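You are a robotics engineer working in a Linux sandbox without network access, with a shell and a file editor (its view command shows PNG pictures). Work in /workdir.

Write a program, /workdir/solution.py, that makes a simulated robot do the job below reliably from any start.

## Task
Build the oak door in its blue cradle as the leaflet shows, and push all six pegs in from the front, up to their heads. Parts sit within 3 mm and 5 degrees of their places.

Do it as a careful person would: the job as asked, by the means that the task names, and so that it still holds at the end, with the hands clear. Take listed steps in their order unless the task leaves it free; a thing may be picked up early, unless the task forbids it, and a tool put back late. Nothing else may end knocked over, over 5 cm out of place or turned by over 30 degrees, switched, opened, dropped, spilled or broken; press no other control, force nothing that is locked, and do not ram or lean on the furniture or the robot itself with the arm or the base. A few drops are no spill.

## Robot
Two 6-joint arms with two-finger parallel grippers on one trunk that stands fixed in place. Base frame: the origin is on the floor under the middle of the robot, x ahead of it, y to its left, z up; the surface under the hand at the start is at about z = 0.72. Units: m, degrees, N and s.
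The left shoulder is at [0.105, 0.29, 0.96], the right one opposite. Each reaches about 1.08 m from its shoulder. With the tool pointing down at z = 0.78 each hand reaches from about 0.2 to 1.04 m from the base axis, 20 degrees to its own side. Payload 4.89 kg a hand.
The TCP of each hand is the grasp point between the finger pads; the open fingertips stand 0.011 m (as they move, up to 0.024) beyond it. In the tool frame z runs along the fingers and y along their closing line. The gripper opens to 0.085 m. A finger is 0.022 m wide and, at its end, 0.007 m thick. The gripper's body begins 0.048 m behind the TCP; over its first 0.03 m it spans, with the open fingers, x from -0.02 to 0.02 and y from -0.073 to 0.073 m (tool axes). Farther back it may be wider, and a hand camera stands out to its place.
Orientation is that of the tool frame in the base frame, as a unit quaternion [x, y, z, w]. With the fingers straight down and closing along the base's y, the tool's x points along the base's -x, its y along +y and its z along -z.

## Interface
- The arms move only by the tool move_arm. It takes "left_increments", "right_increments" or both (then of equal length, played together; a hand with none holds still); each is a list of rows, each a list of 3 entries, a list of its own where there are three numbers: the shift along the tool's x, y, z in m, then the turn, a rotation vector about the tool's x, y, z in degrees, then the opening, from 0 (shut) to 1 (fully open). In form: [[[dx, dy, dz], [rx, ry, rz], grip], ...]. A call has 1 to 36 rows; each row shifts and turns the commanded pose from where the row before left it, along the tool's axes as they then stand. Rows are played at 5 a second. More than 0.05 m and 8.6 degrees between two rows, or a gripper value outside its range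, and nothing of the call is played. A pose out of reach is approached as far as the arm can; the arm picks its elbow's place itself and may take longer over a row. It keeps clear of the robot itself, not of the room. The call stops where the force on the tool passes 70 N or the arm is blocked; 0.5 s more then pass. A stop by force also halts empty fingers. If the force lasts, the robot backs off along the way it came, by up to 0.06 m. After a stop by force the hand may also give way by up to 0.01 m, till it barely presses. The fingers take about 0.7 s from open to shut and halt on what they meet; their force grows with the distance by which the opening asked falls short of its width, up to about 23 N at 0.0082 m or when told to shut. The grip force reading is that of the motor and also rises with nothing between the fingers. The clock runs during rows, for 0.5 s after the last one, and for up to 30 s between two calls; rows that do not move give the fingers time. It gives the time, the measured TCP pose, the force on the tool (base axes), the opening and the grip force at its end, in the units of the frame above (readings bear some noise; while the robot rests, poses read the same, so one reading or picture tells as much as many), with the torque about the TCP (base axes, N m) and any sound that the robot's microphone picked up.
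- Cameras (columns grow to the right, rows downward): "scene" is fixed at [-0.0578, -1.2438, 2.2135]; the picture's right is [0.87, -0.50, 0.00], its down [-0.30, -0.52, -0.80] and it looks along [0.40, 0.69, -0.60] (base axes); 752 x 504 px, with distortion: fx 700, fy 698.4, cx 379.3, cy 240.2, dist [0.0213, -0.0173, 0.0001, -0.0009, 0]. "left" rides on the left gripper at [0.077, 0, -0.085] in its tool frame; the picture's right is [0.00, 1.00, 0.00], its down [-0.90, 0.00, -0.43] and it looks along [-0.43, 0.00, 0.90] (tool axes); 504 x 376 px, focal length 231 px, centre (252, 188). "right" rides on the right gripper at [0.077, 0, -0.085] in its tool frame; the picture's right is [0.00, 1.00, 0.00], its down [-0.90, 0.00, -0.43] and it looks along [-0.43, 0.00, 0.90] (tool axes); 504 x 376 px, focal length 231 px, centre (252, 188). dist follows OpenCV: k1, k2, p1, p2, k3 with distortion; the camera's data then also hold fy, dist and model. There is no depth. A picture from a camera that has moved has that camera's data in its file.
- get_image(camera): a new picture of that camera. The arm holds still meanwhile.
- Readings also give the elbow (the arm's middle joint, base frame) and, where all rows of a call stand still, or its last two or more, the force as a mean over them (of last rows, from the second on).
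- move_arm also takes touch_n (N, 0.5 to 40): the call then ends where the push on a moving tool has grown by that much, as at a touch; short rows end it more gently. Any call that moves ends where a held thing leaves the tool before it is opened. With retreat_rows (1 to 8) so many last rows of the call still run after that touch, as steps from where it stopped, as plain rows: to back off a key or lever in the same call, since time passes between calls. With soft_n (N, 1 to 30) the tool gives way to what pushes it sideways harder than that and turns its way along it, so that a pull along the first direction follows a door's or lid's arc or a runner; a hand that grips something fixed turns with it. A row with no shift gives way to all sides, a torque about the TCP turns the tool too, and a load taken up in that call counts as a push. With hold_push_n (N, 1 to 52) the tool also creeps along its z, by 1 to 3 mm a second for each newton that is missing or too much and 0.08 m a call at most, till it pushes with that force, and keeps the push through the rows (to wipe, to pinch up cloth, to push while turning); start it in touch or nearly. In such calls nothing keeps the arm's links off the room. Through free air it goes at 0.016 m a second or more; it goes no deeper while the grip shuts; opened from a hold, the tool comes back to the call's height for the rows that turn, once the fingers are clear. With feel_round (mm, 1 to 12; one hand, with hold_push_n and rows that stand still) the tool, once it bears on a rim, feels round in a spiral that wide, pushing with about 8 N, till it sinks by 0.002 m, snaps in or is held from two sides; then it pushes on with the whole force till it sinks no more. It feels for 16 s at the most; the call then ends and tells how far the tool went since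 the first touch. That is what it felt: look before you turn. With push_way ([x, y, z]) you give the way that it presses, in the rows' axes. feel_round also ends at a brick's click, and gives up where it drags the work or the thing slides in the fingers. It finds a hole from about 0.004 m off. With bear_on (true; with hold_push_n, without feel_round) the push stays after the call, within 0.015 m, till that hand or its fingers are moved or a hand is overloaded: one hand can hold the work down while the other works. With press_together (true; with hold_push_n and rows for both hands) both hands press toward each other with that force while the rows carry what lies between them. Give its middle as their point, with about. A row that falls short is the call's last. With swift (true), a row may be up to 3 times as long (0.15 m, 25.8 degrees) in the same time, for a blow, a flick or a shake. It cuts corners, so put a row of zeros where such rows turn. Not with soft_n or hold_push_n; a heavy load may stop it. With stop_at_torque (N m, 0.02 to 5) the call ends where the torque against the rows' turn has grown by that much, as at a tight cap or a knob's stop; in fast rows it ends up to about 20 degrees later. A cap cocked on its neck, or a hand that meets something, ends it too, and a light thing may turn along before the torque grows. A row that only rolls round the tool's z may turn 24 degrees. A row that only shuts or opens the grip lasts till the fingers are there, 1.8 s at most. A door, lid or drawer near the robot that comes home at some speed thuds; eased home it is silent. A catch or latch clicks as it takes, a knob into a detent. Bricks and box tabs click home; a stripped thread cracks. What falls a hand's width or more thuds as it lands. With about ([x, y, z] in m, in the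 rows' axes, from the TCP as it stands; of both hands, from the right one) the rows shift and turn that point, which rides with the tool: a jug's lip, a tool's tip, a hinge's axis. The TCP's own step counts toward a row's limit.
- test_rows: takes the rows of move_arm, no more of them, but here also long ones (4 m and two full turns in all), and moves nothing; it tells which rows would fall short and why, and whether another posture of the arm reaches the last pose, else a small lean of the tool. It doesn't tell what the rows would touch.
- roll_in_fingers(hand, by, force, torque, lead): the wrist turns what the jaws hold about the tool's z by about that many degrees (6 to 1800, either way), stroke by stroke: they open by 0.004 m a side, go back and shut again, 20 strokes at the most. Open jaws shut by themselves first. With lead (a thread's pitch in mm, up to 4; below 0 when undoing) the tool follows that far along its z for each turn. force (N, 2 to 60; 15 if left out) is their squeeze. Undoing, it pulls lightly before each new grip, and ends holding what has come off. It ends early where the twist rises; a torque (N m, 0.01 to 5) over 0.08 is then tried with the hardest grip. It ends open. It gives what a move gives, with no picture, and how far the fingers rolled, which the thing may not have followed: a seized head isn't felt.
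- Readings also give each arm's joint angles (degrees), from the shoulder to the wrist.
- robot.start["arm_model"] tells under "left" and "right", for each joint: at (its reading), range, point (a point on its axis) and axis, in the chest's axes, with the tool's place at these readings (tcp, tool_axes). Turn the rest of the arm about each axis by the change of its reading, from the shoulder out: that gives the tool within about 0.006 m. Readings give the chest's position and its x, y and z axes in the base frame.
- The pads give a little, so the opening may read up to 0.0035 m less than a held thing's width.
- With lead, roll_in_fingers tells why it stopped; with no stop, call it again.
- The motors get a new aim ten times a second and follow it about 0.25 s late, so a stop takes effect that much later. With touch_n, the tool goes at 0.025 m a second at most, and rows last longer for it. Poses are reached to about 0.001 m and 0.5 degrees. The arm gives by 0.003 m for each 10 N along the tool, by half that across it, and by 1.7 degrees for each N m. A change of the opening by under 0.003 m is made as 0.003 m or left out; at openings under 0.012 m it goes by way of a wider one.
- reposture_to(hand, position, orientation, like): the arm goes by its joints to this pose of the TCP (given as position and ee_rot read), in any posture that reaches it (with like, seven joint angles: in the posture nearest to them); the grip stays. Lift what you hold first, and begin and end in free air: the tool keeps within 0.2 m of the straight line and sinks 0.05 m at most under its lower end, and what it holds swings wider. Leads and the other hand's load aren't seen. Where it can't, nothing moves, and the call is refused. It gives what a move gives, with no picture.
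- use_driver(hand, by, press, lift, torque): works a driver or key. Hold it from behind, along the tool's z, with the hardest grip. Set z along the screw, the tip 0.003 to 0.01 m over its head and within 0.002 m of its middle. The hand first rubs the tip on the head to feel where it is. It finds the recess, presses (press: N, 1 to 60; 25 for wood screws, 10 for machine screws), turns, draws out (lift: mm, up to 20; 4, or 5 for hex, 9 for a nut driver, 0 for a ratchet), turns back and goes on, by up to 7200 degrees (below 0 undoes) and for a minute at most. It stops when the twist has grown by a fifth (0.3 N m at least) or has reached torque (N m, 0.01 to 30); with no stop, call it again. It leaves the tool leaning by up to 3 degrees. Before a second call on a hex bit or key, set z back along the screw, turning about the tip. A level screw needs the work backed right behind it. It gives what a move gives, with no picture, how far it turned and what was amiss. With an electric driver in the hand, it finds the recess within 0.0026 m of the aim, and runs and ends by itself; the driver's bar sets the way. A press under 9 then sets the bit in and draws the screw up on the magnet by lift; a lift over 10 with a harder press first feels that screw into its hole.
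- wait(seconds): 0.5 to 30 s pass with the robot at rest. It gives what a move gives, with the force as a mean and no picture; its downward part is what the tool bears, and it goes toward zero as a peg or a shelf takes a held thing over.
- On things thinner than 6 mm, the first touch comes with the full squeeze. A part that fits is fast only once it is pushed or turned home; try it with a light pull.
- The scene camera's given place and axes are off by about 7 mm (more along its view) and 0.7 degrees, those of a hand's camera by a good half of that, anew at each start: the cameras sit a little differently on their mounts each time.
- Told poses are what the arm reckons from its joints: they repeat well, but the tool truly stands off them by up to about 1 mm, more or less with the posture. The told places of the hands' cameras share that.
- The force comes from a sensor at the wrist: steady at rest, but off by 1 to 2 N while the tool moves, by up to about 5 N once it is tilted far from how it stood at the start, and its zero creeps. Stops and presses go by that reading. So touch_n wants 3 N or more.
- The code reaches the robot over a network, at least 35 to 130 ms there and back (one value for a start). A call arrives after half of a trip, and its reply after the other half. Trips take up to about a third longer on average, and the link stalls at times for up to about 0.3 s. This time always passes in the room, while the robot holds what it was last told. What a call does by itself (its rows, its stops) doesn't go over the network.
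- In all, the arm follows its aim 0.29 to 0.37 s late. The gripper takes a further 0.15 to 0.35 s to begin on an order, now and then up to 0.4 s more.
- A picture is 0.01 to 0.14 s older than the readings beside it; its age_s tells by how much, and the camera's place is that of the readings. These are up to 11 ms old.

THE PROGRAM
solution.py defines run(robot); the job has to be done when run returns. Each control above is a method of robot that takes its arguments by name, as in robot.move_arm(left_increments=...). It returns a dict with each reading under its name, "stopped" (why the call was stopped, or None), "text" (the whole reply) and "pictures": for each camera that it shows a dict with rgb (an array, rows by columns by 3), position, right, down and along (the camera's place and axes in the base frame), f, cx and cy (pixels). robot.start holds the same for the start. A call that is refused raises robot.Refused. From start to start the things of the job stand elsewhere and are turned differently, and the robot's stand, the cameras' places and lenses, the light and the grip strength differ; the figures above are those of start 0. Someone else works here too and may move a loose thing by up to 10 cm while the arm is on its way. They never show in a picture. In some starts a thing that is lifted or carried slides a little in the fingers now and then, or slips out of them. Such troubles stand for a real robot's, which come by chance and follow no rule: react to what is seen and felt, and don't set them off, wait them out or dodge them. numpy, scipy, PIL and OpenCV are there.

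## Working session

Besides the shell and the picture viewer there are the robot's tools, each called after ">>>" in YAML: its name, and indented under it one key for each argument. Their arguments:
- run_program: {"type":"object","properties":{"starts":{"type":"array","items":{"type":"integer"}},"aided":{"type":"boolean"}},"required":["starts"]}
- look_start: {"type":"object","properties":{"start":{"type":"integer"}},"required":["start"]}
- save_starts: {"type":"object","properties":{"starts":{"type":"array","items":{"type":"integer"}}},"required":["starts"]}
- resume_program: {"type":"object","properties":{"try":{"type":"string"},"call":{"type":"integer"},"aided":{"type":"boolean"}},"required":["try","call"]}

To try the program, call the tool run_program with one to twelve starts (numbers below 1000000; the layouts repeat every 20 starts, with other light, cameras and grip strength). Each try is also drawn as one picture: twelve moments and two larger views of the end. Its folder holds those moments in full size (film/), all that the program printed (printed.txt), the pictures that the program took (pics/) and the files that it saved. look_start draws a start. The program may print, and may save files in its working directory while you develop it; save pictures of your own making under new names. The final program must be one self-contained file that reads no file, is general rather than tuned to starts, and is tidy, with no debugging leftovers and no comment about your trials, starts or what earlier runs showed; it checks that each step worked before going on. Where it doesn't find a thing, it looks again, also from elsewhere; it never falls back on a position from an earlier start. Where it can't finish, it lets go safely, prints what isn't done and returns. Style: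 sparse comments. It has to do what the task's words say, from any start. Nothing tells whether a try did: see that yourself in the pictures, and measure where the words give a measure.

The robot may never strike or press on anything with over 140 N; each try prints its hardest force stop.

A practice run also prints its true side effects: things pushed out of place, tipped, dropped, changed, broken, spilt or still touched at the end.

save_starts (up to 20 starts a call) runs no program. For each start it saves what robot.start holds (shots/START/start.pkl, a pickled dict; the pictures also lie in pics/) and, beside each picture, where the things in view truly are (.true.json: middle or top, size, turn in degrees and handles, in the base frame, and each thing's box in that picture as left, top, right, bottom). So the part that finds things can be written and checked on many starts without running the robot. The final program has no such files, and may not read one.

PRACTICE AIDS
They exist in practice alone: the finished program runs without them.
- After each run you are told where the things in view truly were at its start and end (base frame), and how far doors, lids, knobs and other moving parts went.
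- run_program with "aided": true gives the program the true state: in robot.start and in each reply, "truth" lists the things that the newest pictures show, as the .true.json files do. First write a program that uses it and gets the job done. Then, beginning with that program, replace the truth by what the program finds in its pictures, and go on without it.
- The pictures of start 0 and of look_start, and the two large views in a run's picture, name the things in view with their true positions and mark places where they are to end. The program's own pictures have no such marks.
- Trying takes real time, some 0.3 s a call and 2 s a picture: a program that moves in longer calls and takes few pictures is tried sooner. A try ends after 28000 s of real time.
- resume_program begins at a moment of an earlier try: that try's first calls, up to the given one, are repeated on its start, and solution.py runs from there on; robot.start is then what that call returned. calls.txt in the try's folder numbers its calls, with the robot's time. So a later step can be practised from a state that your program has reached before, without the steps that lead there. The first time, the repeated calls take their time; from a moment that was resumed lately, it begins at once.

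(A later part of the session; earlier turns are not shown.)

```bash
cd /workdir && ls && wc -l src/*.py dev/* && cat dev/dev.sh dev/mk.sh dev/ed.py
```

```text
dev
log.txt
pics
runs
shots
solution.py
src
start0
v
   242 src/a_shapes.py
   163 src/b_arm.py
   207 src/c_vision.py
   124 src/d_hand.py
   185 src/e_find.py
   120 src/f_steps.py
   170 src/g_bench.py
   414 src/h_job.py
    44 dev/base0.py
    72 dev/base1.py
    22 dev/collect.py
     1 dev/dev.sh
     5 dev/ed.py
    40 dev/feas.py
   146 dev/fit.py
     5 dev/fz.py
    12 dev/fz2.py
    33 dev/kin.py
    43 dev/ld.py
     2 dev/lg.sh
    25 dev/m1.py
    54 dev/m2.py
    16 dev/m3.py
    18 dev/m4.py
     1 dev/mk.sh
    13 dev/mkx.py
    17 dev/show.py
     2 dev/sum.sh
    13 dev/t1.py
    16 dev/t2.py
     6 dev/t3.py
    17 dev/t4.py
    14 dev/t5.py
    15 dev/t6.py
    43 dev/t7.py
    14 dev/th.py
    10 dev/tv.py
   133 dev/wrap.py
    12 dev/x1.py
     4 dev/x2.py
    39 dev/x_peg.py
    13 dev/x_reach.py
  2545 total
cd /workdir; sh dev/mk.sh; cat /tmp/lib.py dev/wrap.py | sed "s/^DROPS = {} #DROPS/DROPS = ${1:-dict()}/" > solution.py; python3 -c "exec(open('/tmp/lib.py').read())"
cd /workdir; cat src/[a-z]_*.py > /tmp/lib.py
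def sub(path,a,b,n=1):
    s=open(path).read(); assert s.count(a)>=1,(path,a); open(path,'w').write(s.replace(a,b) if n==0 else s.replace(a,b,n))
def cut(path,a,b,new):
    s=open(path).read(); i=s.index(a); j=len(s) if b is None else s.index(b,i); open(path,'w').write(s[:i]+new+s[j:])
A,B,C,D,E,F,G,H=['/workdir/src/'+n for n in 'a_shapes.py b_arm.py c_vision.py d_hand.py e_find.py f_steps.py g_bench.py h_job.py'.split()]
```

```bash
cd /workdir && cat src/a_shapes.py src/b_arm.py
```

```text
"""Builds the oak door in its cradle. Lengths are in mm and angles in degrees."""
import itertools
from collections import namedtuple
from functools import cached_property, lru_cache

import cv2
import numpy as np
from scipy.linalg import block_diag
from scipy.ndimage import gaussian_filter1d
from scipy.sparse.csgraph import dijkstra
from scipy.spatial import ConvexHull
from scipy.spatial.distance import cdist
from scipy.spatial.transform import Rotation

X, Y, Z = np.eye(3)
inv = np.linalg.inv
norm = np.linalg.norm


class Trouble(Exception):
    """A step did not work out."""


# ---------------------------------------------------------------- geometry

def shift(*v):
    T = np.eye(4)
    T[:3, 3] = np.ravel(v)
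    return T


def turn(axis, angle=1.0):
    T = np.eye(4)
    T[:3, :3] = Rotation.from_rotvec(np.multiply(axis, angle), degrees=True).as_matrix()
    return T


def frame(origin, x, y, z):
    T = shift(origin)
    T[:3, :3] = Rotation.from_matrix(np.c_[x, y, z]).as_matrix()
    return T


def twist(v):
    """The pose for a shift and a rotation vector, or for each row of them."""
    v = np.asarray(v, float)
    T = np.tile(np.eye(4), v.shape[:-1] + (1, 1))
    T[..., :3, :3], T[..., :3, 3] = Rotation.from_rotvec(v[..., 3:], degrees=True).as_matrix(), v[..., :3]
    return T


def untwist(T):
    return np.r_[T[:3, 3], Rotation.from_matrix(T[:3, :3]).as_rotvec(degrees=True)]


def between(A, B, share):
    return A @ twist(untwist(inv(A) @ B) * share)


def apply(T, points):
    return np.asarray(points) @ T[..., :3, :3].swapaxes(-1, -2) + (T[:3, 3] if T.ndim == 2 else T[:, None, :3, 3])


def span(v):
    return (-v, v) if np.isscalar(v) else sorted(v)


def box(x, y, z, chamfer=0):
    lo, hi = np.transpose([span(x), span(y), span(z)])
    signs = np.array(list(itertools.product((-1, 1), repeat=3)))
    cuts = chamfer * (1 - np.eye(3)) if chamfer else [0]
    return np.vstack([(lo + hi) / 2 + signs * ((hi - lo) / 2 - cut) for cut in cuts])


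def ring(x, y, z, radius, sides=10):
    a = np.linspace(0, 2 * np.pi, sides + 1)
    radius = radius / np.cos(np.pi / sides)
    return np.c_[np.full(sides + 1, x), y + radius * np.cos(a), z + radius * np.sin(a)]


class Shape:
    """A union of convex solids, with its edges cut into short pieces for fitting to pictures."""

    def __init__(self, solids, lines=(), bounds=None, piece=8, edged=None, profile=()):
        hulls = [ConvexHull(s) for s in solids]
        planes = [np.unique(h.equations.round(6), axis=0) for h in hulls]
        self.planes = np.array([np.resize(p, (max(map(len, planes)), 4)) for p in planes])
        self.bounds = np.array([[b.min(0), b.max(0)] for b in bounds or solids])
        self.lo, self.hi = self.bounds[:, 0].min(0), self.bounds[:, 1].max(0)
        self.corners = box(*zip(self.lo, self.hi))
        self.crate = np.r_[np.c_[np.eye(3), -self.hi], np.c_[-np.eye(3), self.lo]][None]
        ends = [h.points[np.delete(h.simplices[a], k)]
                for h in hulls[:edged] for a, others in enumerate(h.neighbors) for k, b in enumerate(others)
                if a < b and h.equations[a, :3] @ h.equations[b, :3] < 0.95]
        cut = self.cut([e for e in ends if norm(e[1] - e[0]) > 3.9], piece)
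        if len(cut):
            cut = cut[np.unique(cut[:, 0].round(1), axis=0, return_index=True)[1]]
            cut = cut[self.creased(cut[:, 0], cut[:, 1])]
        drawn = self.cut([line[i:i + 2] for line in lines for i in range(len(line) - 1)], piece)
        rings = [ring(x, 0, 0, radius, 16)[1:] for x, radius in profile]
        turned = self.cut([end for a, b in zip(rings, rings[1:]) for end in zip(a, b)], piece)
        self.points, self.steps = np.concatenate([cut, drawn, turned]).transpose(1, 0, 2)
        # A line along a turned surface shows only where the eye grazes it.
        normals = np.cross(turned[:, 1], np.cross(turned[:, 0], X))
        self.normals = np.r_[np.zeros((len(cut) + len(drawn), 3)), normals / norm(normals, axis=1, keepdims=True)]

    @staticmethod
    def cut(ends, piece):
        out = []
        for a, b in np.array(ends, float):
            n = max(1, round(norm(b - a) / piece))
            out += [(a + (b - a) * (i + 0.5) / n, (b - a) / n) for i in range(n)]
        return np.reshape(out, (-1, 2, 3))

    def creased(self, points, steps):
        u = np.cross(steps, (0.53, 0.31, 0.79))
        v = np.cross(steps, u)
        u, v = (0.3 * w / norm(w, axis=1, keepdims=True) for w in (u, v))
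        filled = sum(self.holds(points + np.cos(a) * u + np.sin(a) * v) for a in np.arange(24) * np.pi / 12 + 0.05)
        return (filled < 23) & (abs(filled - 12) > 1)

    @cached_property
    def skin(self):
        """Points spread over the faces of the bounds, and their normals scaled by the area that each stands for."""
        points, areas = [], []
        for (lo, hi), axis, side in itertools.product(self.bounds, range(3), SIDES):
            counts = np.where(np.eye(3)[axis], 1, np.clip((hi - lo) // 9, 2, 8)).astype(int)
            shares = (np.indices(counts).reshape(3, -1).T + 0.5) / counts
            shares[:, axis] = side > 0
            normal = side * np.eye(3)[axis]
            for point in lo + shares * (hi - lo):
                if not ((self.bounds[:, 0] < point + normal) & (point + normal < self.bounds[:, 1])).all(1).any():
                    points.append(point)
                    areas.append(normal * np.delete((hi - lo) / counts, axis).prod())
        return np.array(points), np.array(areas)

    @cached_property
    def dots(self):
        """Points all through the bounds, close enough together to tell whether something touches them."""
        axes = [[np.linspace(a, b, int((b - a) // 10) + 2) for a, b in zip(lo, hi)] for lo, hi in self.bounds]
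        return np.vstack([list(itertools.product(*each)) for each in axes])

    def holds(self, points):
        return ((self.planes[..., :3] @ points.T + self.planes[..., 3:]).max(1) < 1e-3).any(0).astype(int)

    def hides(self, eye, points):
        hit = np.ones(len(points), bool)
        for planes in (self.crate, self.planes):
            start = (planes[..., :3] @ eye + planes[..., 3] + 0.1)[..., None]
            rate = planes[..., :3] @ (points[hit] - eye).T
            inward = rate < -1e-9
            t = -start / np.where(inward, rate, np.maximum(rate, 1e-9))
            hit[hit] = (np.where(inward, t, 0).max(1).clip(0) < np.where(inward, 1, t).min(1).clip(None, 1)).any(0)
        return hit


class Body:
    def __init__(self, shape, pose):
        self.shape, self.pose = shape, pose

    def corners(self):
        return apply(self.pose, self.shape.corners)


def hidden(eye, points, bodies):
    hit = np.zeros(len(points), bool)
    for body in bodies:
        into = inv(body.pose)
        hit[~hit] = body.shape.hides(apply(into, eye), apply(into, points[~hit]))
    return hit


# ---------------------------------------------------------------- the kit
# In every part's frame x runs through the door, y along it and z up; a peg points along x.

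PITCH = 157.5
JOINTS = (PITCH, 0, -PITCH)
SIDES = (-1, 1)


def cradle_shape():
    solids = [box(44.7, 214.7, (0, 11.6))]
    for s in SIDES:
        solids += [box(30, (58 * s, 102 * s), (11.6, 50)), box(20, (181 * s, 200 * s), (8, 68), 3)]
        solids += [box((11.4 * t, 30 * t), (58 * s, 102 * s), (47, 84), 3) for t in SIDES]
    return Shape(solids)


def stile_shape():
    solids = [box(4.3, 180, (-22.5, -9))]
    for s in SIDES:
        solids += [box((4.3 * s, 11 * s), 180, 22.5), box(4.3, (14.4 * s, (PITCH - 14.4) * s), (-9, 14.5)),
                   box(4.3, ((PITCH + 14.4) * s, 180 * s), (-9, 14.5))]
    return Shape(solids, [ring(11 * s, y, 5.5, 3.9) for s in SIDES for y in JOINTS], [box(11, 180, 22.5)])


def rail_shape(grooves):
    solids = [box(4.3, (-14, 14 if grooves == 2 else 22.5), 65)]
    for s in SIDES:
        solids += [box((4.3 * s, 11 * s), 22.5, 65),
                   np.vstack([box(4, 14, (65 * s, 91 * s)), box(2, 11.2, (91 * s, 95 * s))])]
    holes = [ring(4 * s, 0, 82 * t, 4.5) for s in SIDES for t in SIDES]
    return Shape(solids, holes, [box(11, 22.5, 65), box(4, 14, 95)])


def peg_shape():
    profile = [(-2.5, 3.6), (12.5, 3.6), (19.5, 2.1)]
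    shaft = np.vstack([ring(x, 0, 0, radius - 0.3, 8) for x, radius in profile])
    return Shape([box((-19.5, -2.5), 5, 5), shaft], [ring(19.5, 0, 0, 2, 6)], piece=4, edged=1, profile=profile)


CRADLE = cradle_shape()
STILE = stile_shape()
END_RAIL = rail_shape(1)
CENTRE_RAIL = rail_shape(2)
PANEL = Shape([box(3.8, 63, 72.5, 2.2), box(7, 41, 52.5, 3.1)])
PEG = peg_shape()
PEG_HEAD = Shape([box((-19.5, -2.5), 5, 5)], piece=5)
PLATE = Shape([box(45, 215, (0, 14))])

# What holds a part before it is picked, in that part's frame.
RAIL_RACK = Shape([box((4.5 * s, 20 * s), 38, (-103, -65)) for s in SIDES], edged=0)
PANEL_RACK = Shape([box((4.5 * s, 14 * s), 72, (-78, -55)) for s in SIDES], edged=0)
PEG_BLOCK = Shape([box((-2.5, 22), 20, (-33, 12))], edged=0)

TABLE = Shape([box(900, 900, (-100, 0))], edged=0)
LEAFLET = Shape([box((x, 500), (-900, 60), (0, z)) for x, z in ((85, 80), (110, 160), (145, 290))], edged=0)
UNSEEN = Shape([box(900, 900, (0, 215))], edged=0)

QUARTER_TURNS = twist(np.c_[np.zeros((24, 3)), Rotation.create_group("O").as_rotvec(degrees=True)])
HALF_TURNS = [turn(axis, 180) for axis in (X, Y, Z)]
SYMMETRY = {STILE: [np.eye(4), HALF_TURNS[2]], END_RAIL: [np.eye(4), HALF_TURNS[1]],
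            CENTRE_RAIL: [np.eye(4)] + HALF_TURNS, PANEL: [np.eye(4)] + HALF_TURNS,
            PEG: [turn(X, a) for a in (0, 90, 180, 270)]}

SPINE = {STILE: Y, END_RAIL: Z, CENTRE_RAIL: Z, PANEL: X, PEG: X}

# The mouths of holes and grooves, each with the way from its middle to its rim.
GROOVES = [[((0, 22.5 * s, z), 7.6 * X) for z in range(-50, 51, 20)] for s in SIDES]
HOLLOWS = {END_RAIL: GROOVES[0], CENTRE_RAIL: GROOVES[0] + GROOVES[1],
           STILE: [((11 * s, y, 5.5), 9 * Y) for s in SIDES for y in JOINTS]
           + [((0, y, 22.5), 7.6 * X) for y in range(-150, 151, 60)]}


# ---------------------------------------------------------------- arm model and path planning

UPPER, FORE, OFFSET, WRIST, TOOL = 425, 392, 134, 100, 242
LIMITS = np.array([[-165, 165], [-90, 107], [13, 158], [-60, 265], [20, 160], [-171, 171]])
JOINT_WEIGHTS = np.array([1, 1, 1, 0.5, 0.4, 0.25])
OPEN = 85
ROUGH_HAND = np.array([(0, 0, -10, 55), (0, 0, -70, 75), (75, 0, -100, 35), (0, 0, -140, 50), (0, 0, -200, 45)])


def fingertip(width):
    """How far the fingertips stand beyond the TCP."""
    return np.sqrt(57.2 ** 2 - (width / 2 - 5.5) ** 2) - 32.9


@lru_cache(None)
def hand_balls(width):
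    """The hand as spheres (x, y, z, radius) in the tool frame, and how many of them are the fingers'."""
    half, tip = width / 2, fingertip(width)
    balls = []
    for s in SIDES:
        balls += [(x, s * (half + 3.6), tip - z, 3.7) for x in (-7.5, 0, 7.5) for z in np.linspace(3.5, 35, 6)]
        balls += [(x, s * (half + 9), tip - z, 4.5) for x in (-4, 4) for z in np.linspace(10, 35, 4)]
        balls += [(x, s * (half + y), tip - 44, 8) for x in (-11.5, 0, 11.5) for y in (9, 18, 27)]
        for t in np.linspace(0, 1, 5):
            outer = s * ((half + 23) * (1 - t) + (54 + 0.11 * width) * t)
            balls += [(x, outer, tip - 46 - 45 * t, 9) for x in (-10, 0, 10)]
    fingers = len(balls)
    balls += [(x, y, -58, 10) for x in (-10, 0, 10) for y in (-16, 0, 16)]
    balls += [(0, y, -78, 21) for y in (-22, 0, 22)]
    balls += [(27 * np.cos(a), 27 * np.sin(a), -105, 11) for a in np.arange(12) * np.pi / 6]
    balls += [(0, 0, -z, 41) for z in (128, 150, 175, 200)]
    balls += [(83, 0, -97, 22), (58, 0, -112, 10), (44, 0, -118, 10)]
    balls += [(-43, y, -z, 15) for y in (-10, 10) for z in (91, 110)]
    return np.array(balls, float), fingers


def carried_balls(shape, pose):
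    """Spheres along the edges of a held part."""
    points = [a + (b - a) * t for lo, hi in shape.bounds for a, b in itertools.combinations(box(*zip(lo, hi)), 2)
              if np.count_nonzero(a != b) == 1 for t in np.linspace(0, 1, int(norm(b - a) // 25) + 2)]
    points = np.unique(np.round(points, 1), axis=0)
    return np.c_[apply(pose, points), np.zeros(len(points))]


class Chain:
    """Kinematics of one arm; the right one is the left one's mirror image."""

    def __init__(self, side, base):
        self.mirror = np.array([1, 1 if side == "left" else -1, 1])
        self.base = np.asarray(base)

    def joints(self, T):
        """The joint angles for a tool pose, or None beyond the arm's reach or limits."""
        x, z = T[:3, 0] * self.mirror, T[:3, 2] * self.mirror
        w = (T[:3, 3] - self.base) * self.mirror - TOOL * z
        if np.hypot(*w[:2]) < 2 * OFFSET:
            return None
        heading = np.arctan2(w[1], w[0]) + np.arcsin(OFFSET / np.hypot(*w[:2]))
        h = np.array([np.cos(heading), np.sin(heading), 0])
        n = np.cross(h, Z)
        a = np.cross(n, z)
        a /= norm(a) + 1e-12
        u, v = (w - WRIST * a) @ h, (w - WRIST * a) @ Z
        bend = (u * u + v * v - UPPER ** 2 - FORE ** 2) / (2 * UPPER * FORE)
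        if abs(bend) > 1:
            return None
        elbow = np.arccos(bend)
        lift = np.arctan2(u, v) - np.arctan2(FORE * np.sin(elbow), UPPER + FORE * bend)
        q = np.degrees([-heading, lift, elbow, lift + elbow + np.arctan2(a[2], a @ h),
                        np.arccos(np.clip(n @ z, -1, 1)), np.arctan2(np.cross(a, x) @ z, -a @ x)])
        return q if ((q > LIMITS[:, 0]) & (q < LIMITS[:, 1])).all() else None

    def forward(self, qs):
        """Tool poses for rows of joint angles, with the centres and radii of spheres round the links."""
        q = np.radians(np.atleast_2d(qs)).T[..., None]
        sin, cos = np.sin, np.cos
        h = cos(q[0]) * X - sin(q[0]) * Y
        n = np.cross(h, Z)
        elbow = UPPER * (sin(q[1]) * h + cos(q[1]) * Z)
        wrist = elbow + FORE * (sin(q[1] + q[2]) * h + cos(q[1] + q[2]) * Z)
        a = cos(q[3] - q[1] - q[2]) * h + sin(q[3] - q[1] - q[2]) * Z
        z = cos(q[4]) * n + sin(q[4]) * np.cross(a, n)
        x = sin(q[5]) * np.cross(z, a) - cos(q[5]) * a
        knee = wrist + OFFSET * n
        centre = knee + WRIST * a
        links = [(138 * n + t * elbow, 70) for t in np.linspace(0.2, 1, 7)]
        links += [(elbow + t * (wrist - elbow), 55) for t in np.linspace(0, 1, 9)]
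        links += [(wrist - 30 * n, 52), (wrist + 50 * n, 48), (knee, 50), (knee - 30 * a, 48), (knee + 50 * a, 46),
                  (centre, 50), (centre - 25 * z, 48)]
        T = np.tile(np.eye(4), (len(h), 1, 1))
        T[:, :3, 0], T[:, :3, 2] = x * self.mirror, z * self.mirror
        T[:, :3, 1] = np.cross(T[:, :3, 2], T[:, :3, 0])
        T[:, :3, 3] = (centre + TOOL * z) * self.mirror + self.base
        return T, np.stack([p for p, _ in links], 1) * self.mirror + self.base, np.array([r for _, r in links])

    def balls(self, qs, tool_balls):
        T, links, radii = self.forward(qs)
        centres = np.concatenate([apply(T, tool_balls[:, :3]), links], 1)
        return centres.reshape(-1, 3), np.tile(np.r_[tool_balls[:, 3], radii], len(T))


def clearance(centres, radii, bodies):
    """The least distance from some spheres to some bodies."""
    least = np.inf
    for body in bodies:
        local = apply(inv(body.pose), centres)
        for lo, hi in body.shape.bounds:
            out = np.maximum(lo - local, local - hi)
            distance = np.sqrt((out.clip(0) ** 2).sum(1)) + out.max(1).clip(None, 0)
            least = min(least, (distance - radii).min())
    return least


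def spacing(shape, poses, bodies):
    """The least distance from a shape at any of these poses to some bodies."""
    return clearance(apply(np.array(poses), shape.dots).reshape(-1, 3), 0, bodies)


def gap(some, others):
    """The least distance between two sets of spheres."""
    (centres, radii), (other_centres, other_radii) = some, others
    outside = np.maximum(other_centres.min(0) - centres, centres - other_centres.max(0)).max(1)
    near = outside < 100 + radii
    return (cdist(centres[near], other_centres) - other_radii - radii[near, None]).min(initial=60)


def joint_line(a, b, step):
    return np.linspace(a, b, int(np.ceil(abs((b - a) * JOINT_WEIGHTS).max() / step)) + 1)


def find_path(chain, start, goal, room):
    """Joint waypoints to the goal, over and around what is in the way; room(qs) is their clearance."""
    needed = min(12, 0.7 * room([start]) - 1, 0.7 * room([goal]) - 1, room([start]) - 1)

    def free(a, b):
        line = joint_line(a, b, 0.8)
        return room(line[::5]) >= needed and room(line) >= needed

    if free(start, goal):
        return [start, goal]
    nodes = [start, goal]
    for T in chain.forward([start, goal, (start + goal) / 2])[0]:
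        for up, back, aside in itertools.product((0, 60, 150, 260), (0, 60, 150), (0, -130, 130)):
            q = chain.joints(shift(-back, aside, up) @ T) if up or back else None
            if q is not None and room([q]) >= 14:
                nodes.append(q)
    lengths, checked = cdist(nodes * JOINT_WEIGHTS, nodes * JOINT_WEIGHTS, "chebyshev") + 8, set()
    for _ in range(300):
        before, route = dijkstra(lengths, indices=1, return_predecessors=True)[1], [0]
        while before[route[-1]] >= 0:
            route.append(before[route[-1]])
        if route[-1] != 1:
            break
        for i, j in zip(route, route[1:]):
            if (i, j) not in checked and not free(nodes[i], nodes[j]):
                lengths[i, j] = lengths[j, i] = np.inf
                break
            checked.add((i, j))
        else:
            return [nodes[i] for i in route]
    return None
```

```bash
cd /workdir && cat src/c_vision.py src/d_hand.py
```

```text
# ---------------------------------------------------------------- fitting shapes to pictures

ARM_ERROR = (0.5, 0.1)
COARSE, FINE = (4, 3, 2, 1.5, 1, 1), (2, 1.5, 1, 0.8)


@lru_cache(None)
def hand_shape(width):
    """What a hand hides from the cameras, with the edges of its pads as lines."""
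    half, tip = width / 2, fingertip(width)
    solids, lines = [box(38, 42, (-240, -78)), box(20, 45, (-78, -48))], []
    for s in SIDES:
        solids += [box(11, (s * half, s * (half + 8)), (tip - 38, tip + 1)),
                   box(11, (s * (half + 8), s * (half + 16)), (tip - 38, tip)),
                   np.r_[box(21, (s * (half + 1), s * (half + 30)), (tip - 50, tip - 37)),
                         box(21, (s * 10, s * 72), (tip - 95, tip - 85))]]
        lines += [[(11, s * (half + 1.5), tip - 37.7), (11, s * (half + 1.5), tip - 6.7)],
                  [(11, s * (half + 6.65), tip - 37.7), (11, s * (half + 6.65), tip - 13.7)],
                  [(11, s * (half + 1.5), tip - 37.7), (11, s * (half + 6.65), tip - 37.7)]]
    return Shape(solids, lines, piece=4, edged=0)


def camera_pose(picture):
    return frame(np.multiply(picture["position"], 1000), picture["right"], picture["down"], picture["along"])


class View:
    """A picture from a hand's camera, with the pose of that hand."""

    def __init__(self, picture, mount, hands):
        self.image = np.asarray(picture["rgb"], np.float32)
        self.focal, self.centre = picture["f"], np.array([picture["cx"], picture["cy"]]) - 0.5
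        self.mount, self.hands, self.hand = mount, hands, hands[0]

    def camera(self):
        return self.hand.pose @ self.mount.pose

    def project(self, points):
        local = apply(inv(self.camera()), points)
        return local[..., :2] / np.maximum(local[..., 2:], 1) * self.focal + self.centre

    def eye(self):
        return self.camera()[:3, 3]

    def shows(self, points, bodies):
        pixels = self.project(points)
        shown = ((pixels > 5) & (pixels < np.subtract(self.image.shape[1::-1], 6))).all(1)
        shown[shown] = ~hidden(self.eye(), points[shown], self.hands + bodies)
        return shown

    def covered(self, bodies):
        """A mask of the pixels that these bodies take up."""
        rows, columns = self.image.shape[:2]
        pixels = np.dstack(np.meshgrid(np.arange(0.5, columns, 2), np.arange(0.5, rows, 2)))
        rays = np.c_[(pixels.reshape(-1, 2) - self.centre) / self.focal, np.ones(pixels.size // 2)]
        mask = hidden(self.eye(), apply(self.camera(), 2000 * rays), bodies).reshape(pixels.shape[:2])
        return cv2.dilate(cv2.resize(mask.astype(np.float32), (columns, rows)), np.ones((3, 3)))

    def edges(self, points, steps, reach):
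        """For each piece of edge: the nearest edge in the picture, its normal and how clear it is."""
        pixels, along = self.project(points), self.project(points + steps / 2) - self.project(points - steps / 2)
        length = norm(along, axis=1) + 1e-6
        normals = along[:, ::-1] * (-1, 1) / length[:, None]
        offsets = np.arange(-2 * reach - 2, 2 * reach + 2.01, 0.25)
        grid = (pixels[:, None, None] + along[:, None, None] * np.linspace(-0.4, 0.4, 7)[:, None, None]
                + normals[:, None, None] * offsets[:, None]).astype(np.float32).reshape(len(points), -1, 2)
        samples = cv2.remap(self.image, grid, None, cv2.INTER_CUBIC, borderMode=cv2.BORDER_REPLICATE)
        profile = samples.reshape(len(points), 7, -1, 3).mean(1)
        slope = 4 * norm(gaussian_filter1d(profile, 2, axis=1, order=1, mode="nearest"), axis=2)
        before, here, after = slope[:, :-2], slope[:, 1:-1], slope[:, 2:]
        merit = here * ((here > before) & (here >= after)) * np.exp(-0.5 * (offsets[1:-1] / reach) ** 2)
        best = np.arange(len(points)), merit.argmax(1)
        before, here, after = before[best], here[best], after[best]
        offset = offsets[1:-1][best[1]] + (before - after) / np.minimum(before - 2 * here + after, -1e-6) / 8
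        clear = np.clip((here - 4) / 25, 0, 1) * (merit[best] > 0)
        return np.where(clear > 0, offset, 0), normals, clear, np.clip((length - 1) / 6, 0, 1)

    def outline(self, body, scene):
        points, steps = apply(body.pose, body.shape.points), body.shape.steps @ body.pose[:3, :3].T
        rays = body.shape.points - apply(inv(body.pose), self.eye())
        shown = abs((rays * body.shape.normals).sum(1)) < 0.2 * norm(rays, axis=1)
        if body is not self.hand:
            shown[shown] = self.shows(points[shown], list(dict.fromkeys([body] + scene)))
        return points[shown], steps[shown]

    def match(self, body, scene, reach):
        points, steps = self.outline(body, scene)
        return (points, *self.edges(points, steps, reach)) if len(points) else None

    @cached_property
    def grain(self):
        """The direction of the picture's edges as a doubled angle, weighted by how clear they are."""
        smooth = np.log(cv2.GaussianBlur(self.image, (0, 0), 0.7) + 20)
        across, down = (cv2.Sobel(smooth, -1, *way) / 8 for way in ((1, 0), (0, 1)))
        field = np.dstack([(down ** 2 - across ** 2).sum(2), (-2 * across * down).sum(2)])
        return cv2.GaussianBlur(field / (norm(field, axis=2, keepdims=True) + 0.002), (0, 0), 0.7)

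    def sweep(self, body, scene, motions):
        """How well a body's edges agree with the picture after each of many small motions, and the most they could."""
        points, steps = self.outline(body, scene)
        if not len(points):
            return np.zeros(len(motions)), 0
        along = (self.project(points + steps / 2) - self.project(points - steps / 2)) @ (1, 1j) + 1e-6
        size = np.minimum(abs(along), 8)
        wanted = size * (along / abs(along)) ** 2
        scores = []
        for some in np.array_split(motions, len(motions) // 2000 + 1):
            seen = cv2.remap(self.grain, self.project(apply(some, points)).astype(np.float32), None, cv2.INTER_LINEAR)
            scores.append(seen[..., 0] @ wanted.real + seen[..., 1] @ wanted.imag)
        return np.concatenate(scores), size.sum()


def lattice(reach, step=2):
    """Twists on a grid round zero."""
    reach = np.r_[reach, np.zeros(6 - len(reach))]
    axes = [np.arange(-(r // s), r // s + 1) * s for r, s in zip(reach, np.broadcast_to(step, 6))]
    return np.stack(np.meshgrid(*axes), -1).reshape(-1, 6)


def snap(views, body, scene, twists, about=np.eye(4), reluctance=0):
    """Moves a body by the twist after which its edges agree best with the pictures, and tells how well they do."""
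    motions = about @ twist(twists) @ inv(about)
    scores, most = map(sum, zip(*(view.sweep(body, scene, motions) for view in views)))
    sizes = norm(twists / (abs(twists).max(0) + 1e-6), axis=1)
    best = (scores - reluctance * sizes * (most + 1)).argmax()
    body.pose = motions[best] @ body.pose
    return scores[best] / (most + 40)


def evidence(views, body, scene):
    """Grows with each edge that the pictures show and shrinks with each that they don't."""
    score, most = map(sum, zip(*(view.sweep(body, scene, np.eye(4)[None]) for view in views)))
    return score[0] - 0.2 * most


def hollowness(views, body, scene):
    """How much darker than their rims a body's holes and grooves show."""
    mouths, rims = np.transpose(HOLLOWS[body.shape], (1, 0, 2))
    points, total = apply(body.pose, [mouths, mouths + rims, mouths - rims]), 0
    for view in views:
        shown = view.shows(points.reshape(-1, 3), [body] + scene).reshape(3, -1).all(0)
        pixels = view.project(points).astype(np.float32)
        light = np.log(cv2.remap(view.image, pixels, None, cv2.INTER_LINEAR).sum(2) + 20)
        total += (light[1:].min(0) - light[0]).clip(0, 1) @ (shown * np.clip(norm(pixels[1] - pixels[0], axis=1) / 2 - 0.7, 0, 1))
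    return total


def align_mount(views):
    """Shifts a camera on its mount until the finger pads show where they are."""
    shifts = twist(lattice((11, 11, 20), 1))
    scores = sum(view.sweep(view.hand, [], view.camera() @ shifts @ inv(view.camera()))[0] for view in views)
    views[0].mount.pose = views[0].mount.pose @ inv(shifts[scores.argmax()])


def firmness(sigma, within=np.eye(4)):
    """Inverse covariance of a body's pose, from how far it may shift and turn in a frame that it stands within."""
    rates = np.array([untwist(within @ twist(1e-3 * way) @ inv(within)) for way in np.eye(6)]) * 1e3
    return rates / np.repeat(sigma, 6 // len(sigma)) ** 2 @ rates.T


def fit(views, loose, scene, anchors=(), reaches=FINE, arm_error=ARM_ERROR):
    """Moves the loose bodies, given with how far they may be off, until their edges lie on those seen."""
    bodies = [b for b in loose if b.shape] + list(anchors)
    scene = list(dict.fromkeys(scene + bodies))
    loose = {**loose, **{view.hand: arm_error for view in views}}
    slot = {body: slice(6 * i, 6 * i + 6) for i, body in enumerate(loose)}
    prior = block_diag(*(sigma if np.ndim(sigma) == 2 else firmness(sigma) for sigma in loose.values()))
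    first = {body: inv(body.pose) for body in loose}
    for reach in reaches:
        rows = [np.zeros((0, len(prior) + 2))]
        for view in views:
            camera = view.camera()
            for body in bodies + [view.hand] * (view.mount in loose):
                found = view.match(body, scene, reach)
                if found is None:
                    continue
                points, offsets, normals, clear, size = found
                local = apply(inv(camera), points)
                pull = np.c_[normals, -(normals * local[:, :2]).sum(1) / local[:, 2]] * view.focal / local[:, 2:]
                block = np.c_[np.zeros((len(points), len(prior))), offsets, clear * size / (1 + clear @ size / 30)]
                for mover, T, sign in ((body, body.pose, 1), (view.hand, view.hand.pose, -1), (view.mount, camera, -1)):
                    if mover in loose:
                        g = pull @ camera[:3, :3].T @ T[:3, :3]
                        block[:, slot[mover]] += sign * np.c_[g, np.radians(np.cross(apply(inv(T), points), g))]
                rows.append(block)
        rows = np.vstack(rows)
        J, offsets, weights = rows[:, :-2], rows[:, -2], rows[:, -1]
        moved, step = np.concatenate([untwist(first[b] @ b.pose) for b in loose]), np.zeros(len(prior))
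        for _ in range(6):
            weighted = J.T * (4 * weights / (1 + ((J @ step - offsets) / (0.45 * reach)) ** 2) ** 2)
            step = np.linalg.solve(weighted @ J + prior, weighted @ offsets - prior @ moved)
        for body in loose:
            body.pose = body.pose @ twist(step[slot[body]])


def support(views, body, scene):
    """The share of a body's edges that the pictures bear out, and how many pieces of edge do so."""
    good = total = 0
    for view in views:
        found = view.match(body, scene, 1)
        if found:
            _, offsets, _, clear, size = found
            good += (np.sqrt(clear) * np.exp(-(offsets / 0.8) ** 2)) @ size
            total += size.sum()
    return good / (total + 1), good


# ---------------------------------------------------------------- moving a hand

STANDOFF = 45
NOWHERE = shift(-2000 * Z)


class Hand:
    def __init__(self, robot, side):
        self.robot, self.side = robot, side
        start = robot.start
        self.chain = Chain(side, 1000 * np.add(start["chest position"], start["arm_model"][side]["point"][0]))
        self.read(start)
        self.aim, self.opening = self.pose, OPEN
        self.mount = Body(None, inv(self.pose) @ camera_pose(start["pictures"][side]))
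        self.rest = shift(self.chain.base + (320, 20 * self.chain.mirror[1], 150)) @ HALF_TURNS[1]
        self.parked = self.spheres([self.chain.joints(self.rest)])
        self.other = self.load = self.hold = None
        self.claim, self.brink = [], 0

    def read(self, reply):
        def get(name):
            return np.array(reply[f"{self.side}_{name}"], float)

        self.pose = shift(1000 * get("position"))
        self.pose[:3, :3] = Rotation.from_quat(get("ee_rot")).as_matrix()
        self.force, self.width = get("contact_force"), 1000 * float(get("gripper_width"))
        self.angles = np.delete(get("joint angles"), 2)

    def look(self, picture=None):
        picture = picture or self.robot.get_image(camera=self.side)["pictures"][self.side]
        return View(picture, self.mount, [Body(hand_shape(round(h.width)), h.pose) for h in (self, self.other)])

    def viewpoint(self, point, heading, dip, distance):
        """The tool pose from which a point shows well clear of the fingers."""
        sight = shift(point) @ turn(Z, heading) @ turn(Y, dip) @ shift(-distance * X)
        return sight @ turn(Y, -16) @ frame(0 * X, Y, Z, X) @ inv(self.mount.pose)

    def play(self, poses, **options):
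        """Sends a row for each pose; gives the reason if the robot stopped short."""
        steps = [untwist(inv(a) @ b) for a, b in zip([self.aim] + poses, poses)]
        rows = [[(s[:3] / 1000).tolist(), s[3:].tolist(), self.opening / OPEN] for s in steps]
        stopped = None
        for i in range(0, len(rows), 36):
            reply = self.robot.move_arm(**{f"{self.side}_increments": rows[i:i + 36]}, **options)
            self.read(reply)
            self.other.read(reply)
            stopped = reply["stopped"]
            if stopped:
                break
        self.aim = self.pose if stopped else poses[-1]
        for hand in (self, self.other):
            hand.mind_load(stopped or "")
        return stopped

    def mind_load(self, report):
        if self.load:
            self.load.pose = self.pose @ self.hold
            if self.width < 4 or f"{self.side} hand" in report and "left the tool" in report:
                self.load.pose, self.load = NOWHERE, None
                raise Trouble("the part slipped out of the fingers")

    def follow(self, path, pace, **options):
        """Moves along closely spaced poses at up to pace mm a row, easing in and out."""
        steps = np.array([untwist(inv(a) @ b) for a, b in zip(path, path[1:])])
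        rows = np.r_[0, np.cumsum(np.maximum(norm(steps[:, :3], axis=1) / pace, norm(steps[:, 3:], axis=1) / 7))]
        count = int(np.ceil(rows[-1] + 1.01))
        speed = np.r_[0.5, np.ones(count - 2), 0.5]
        marks = np.interp(np.cumsum(speed) / speed.sum() * rows[-1], rows, np.arange(len(path)))
        at = np.minimum(marks.astype(int), len(path) - 2)
        return self.play([between(path[i], path[i + 1], m - i) for i, m in zip(at, marks)] + path[-1:], **options)

    def slide(self, goal, pace=12, **options):
        if any(self.chain.joints(between(self.aim, goal, t)) is None for t in (0.5, 1)):
            raise Trouble(f"the {self.side} hand can't reach that far")
        return self.follow([self.aim, goal], pace, **options)

    def settle(self, goal, back, tolerance):
        """Brings the load to a pose, backing off to come again where the joints stick."""
        aim = goal
        for tries_left in (2, 1, 0):
            stopped = self.slide(aim, 3, touch_n=6)
            error = apply(goal @ self.hold, self.load.shape.corners) - self.load.corners()
            if stopped or not tries_left or norm(np.cross(error, back), axis=1).max() < norm(back) * tolerance:
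                return
            aim = between(aim, goal @ inv(self.pose) @ aim, 0.8)
            self.slide(shift(back) @ aim, 4)

    def set_opening(self, width):
        self.opening = float(np.clip(width, 0, OPEN))
        return self.play([self.aim] * 4)

    def back_off(self):
        self.slide(self.aim @ shift(-STANDOFF * Z), 10)

    def spheres(self, qs, width=None, load=None):
        balls = hand_balls(round(width or max(self.width, self.opening)))[0]
        return self.chain.balls(qs, balls if load is None else np.r_[balls, load])

    def room(self, qs, bodies, load=None):
        """The clearance of the arm, its hand and its load from these bodies and from the other arm."""
        own, other = self.spheres(qs, load=load), self.other
        return min(clearance(*own, bodies), gap(own, other.spheres([other.angles] + other.claim)) - 10)

    def route(self, goal, bodies):
        q = self.chain.joints(goal)
        load = carried_balls(self.load.shape, self.hold) if self.load else None
        bodies = [b for b in bodies if b is not self.load]

        def room(qs):
            over_table = self.chain.forward(qs)[0][:, 0, 3].min() - self.brink if self.load else np.inf
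            return min(self.room(qs, bodies, load), over_table)

        return None if q is None else find_path(self.chain, self.angles, q, room)

    def travel(self, route):
        for a, b in zip(route, route[1:]):
            path = [self.aim] + list(self.chain.forward(joint_line(a, b, 1.5)[1:])[0])
            stopped = self.follow(path, 25 if self.load else 40) if len(path) > 1 else None
            if stopped:
                raise Trouble(f"the {self.side} hand was stopped: {stopped}")
            # The rows are relative, so the robot's aim drifts away from the one kept here.
            self.aim = between(self.aim, self.pose, 0.75)
```

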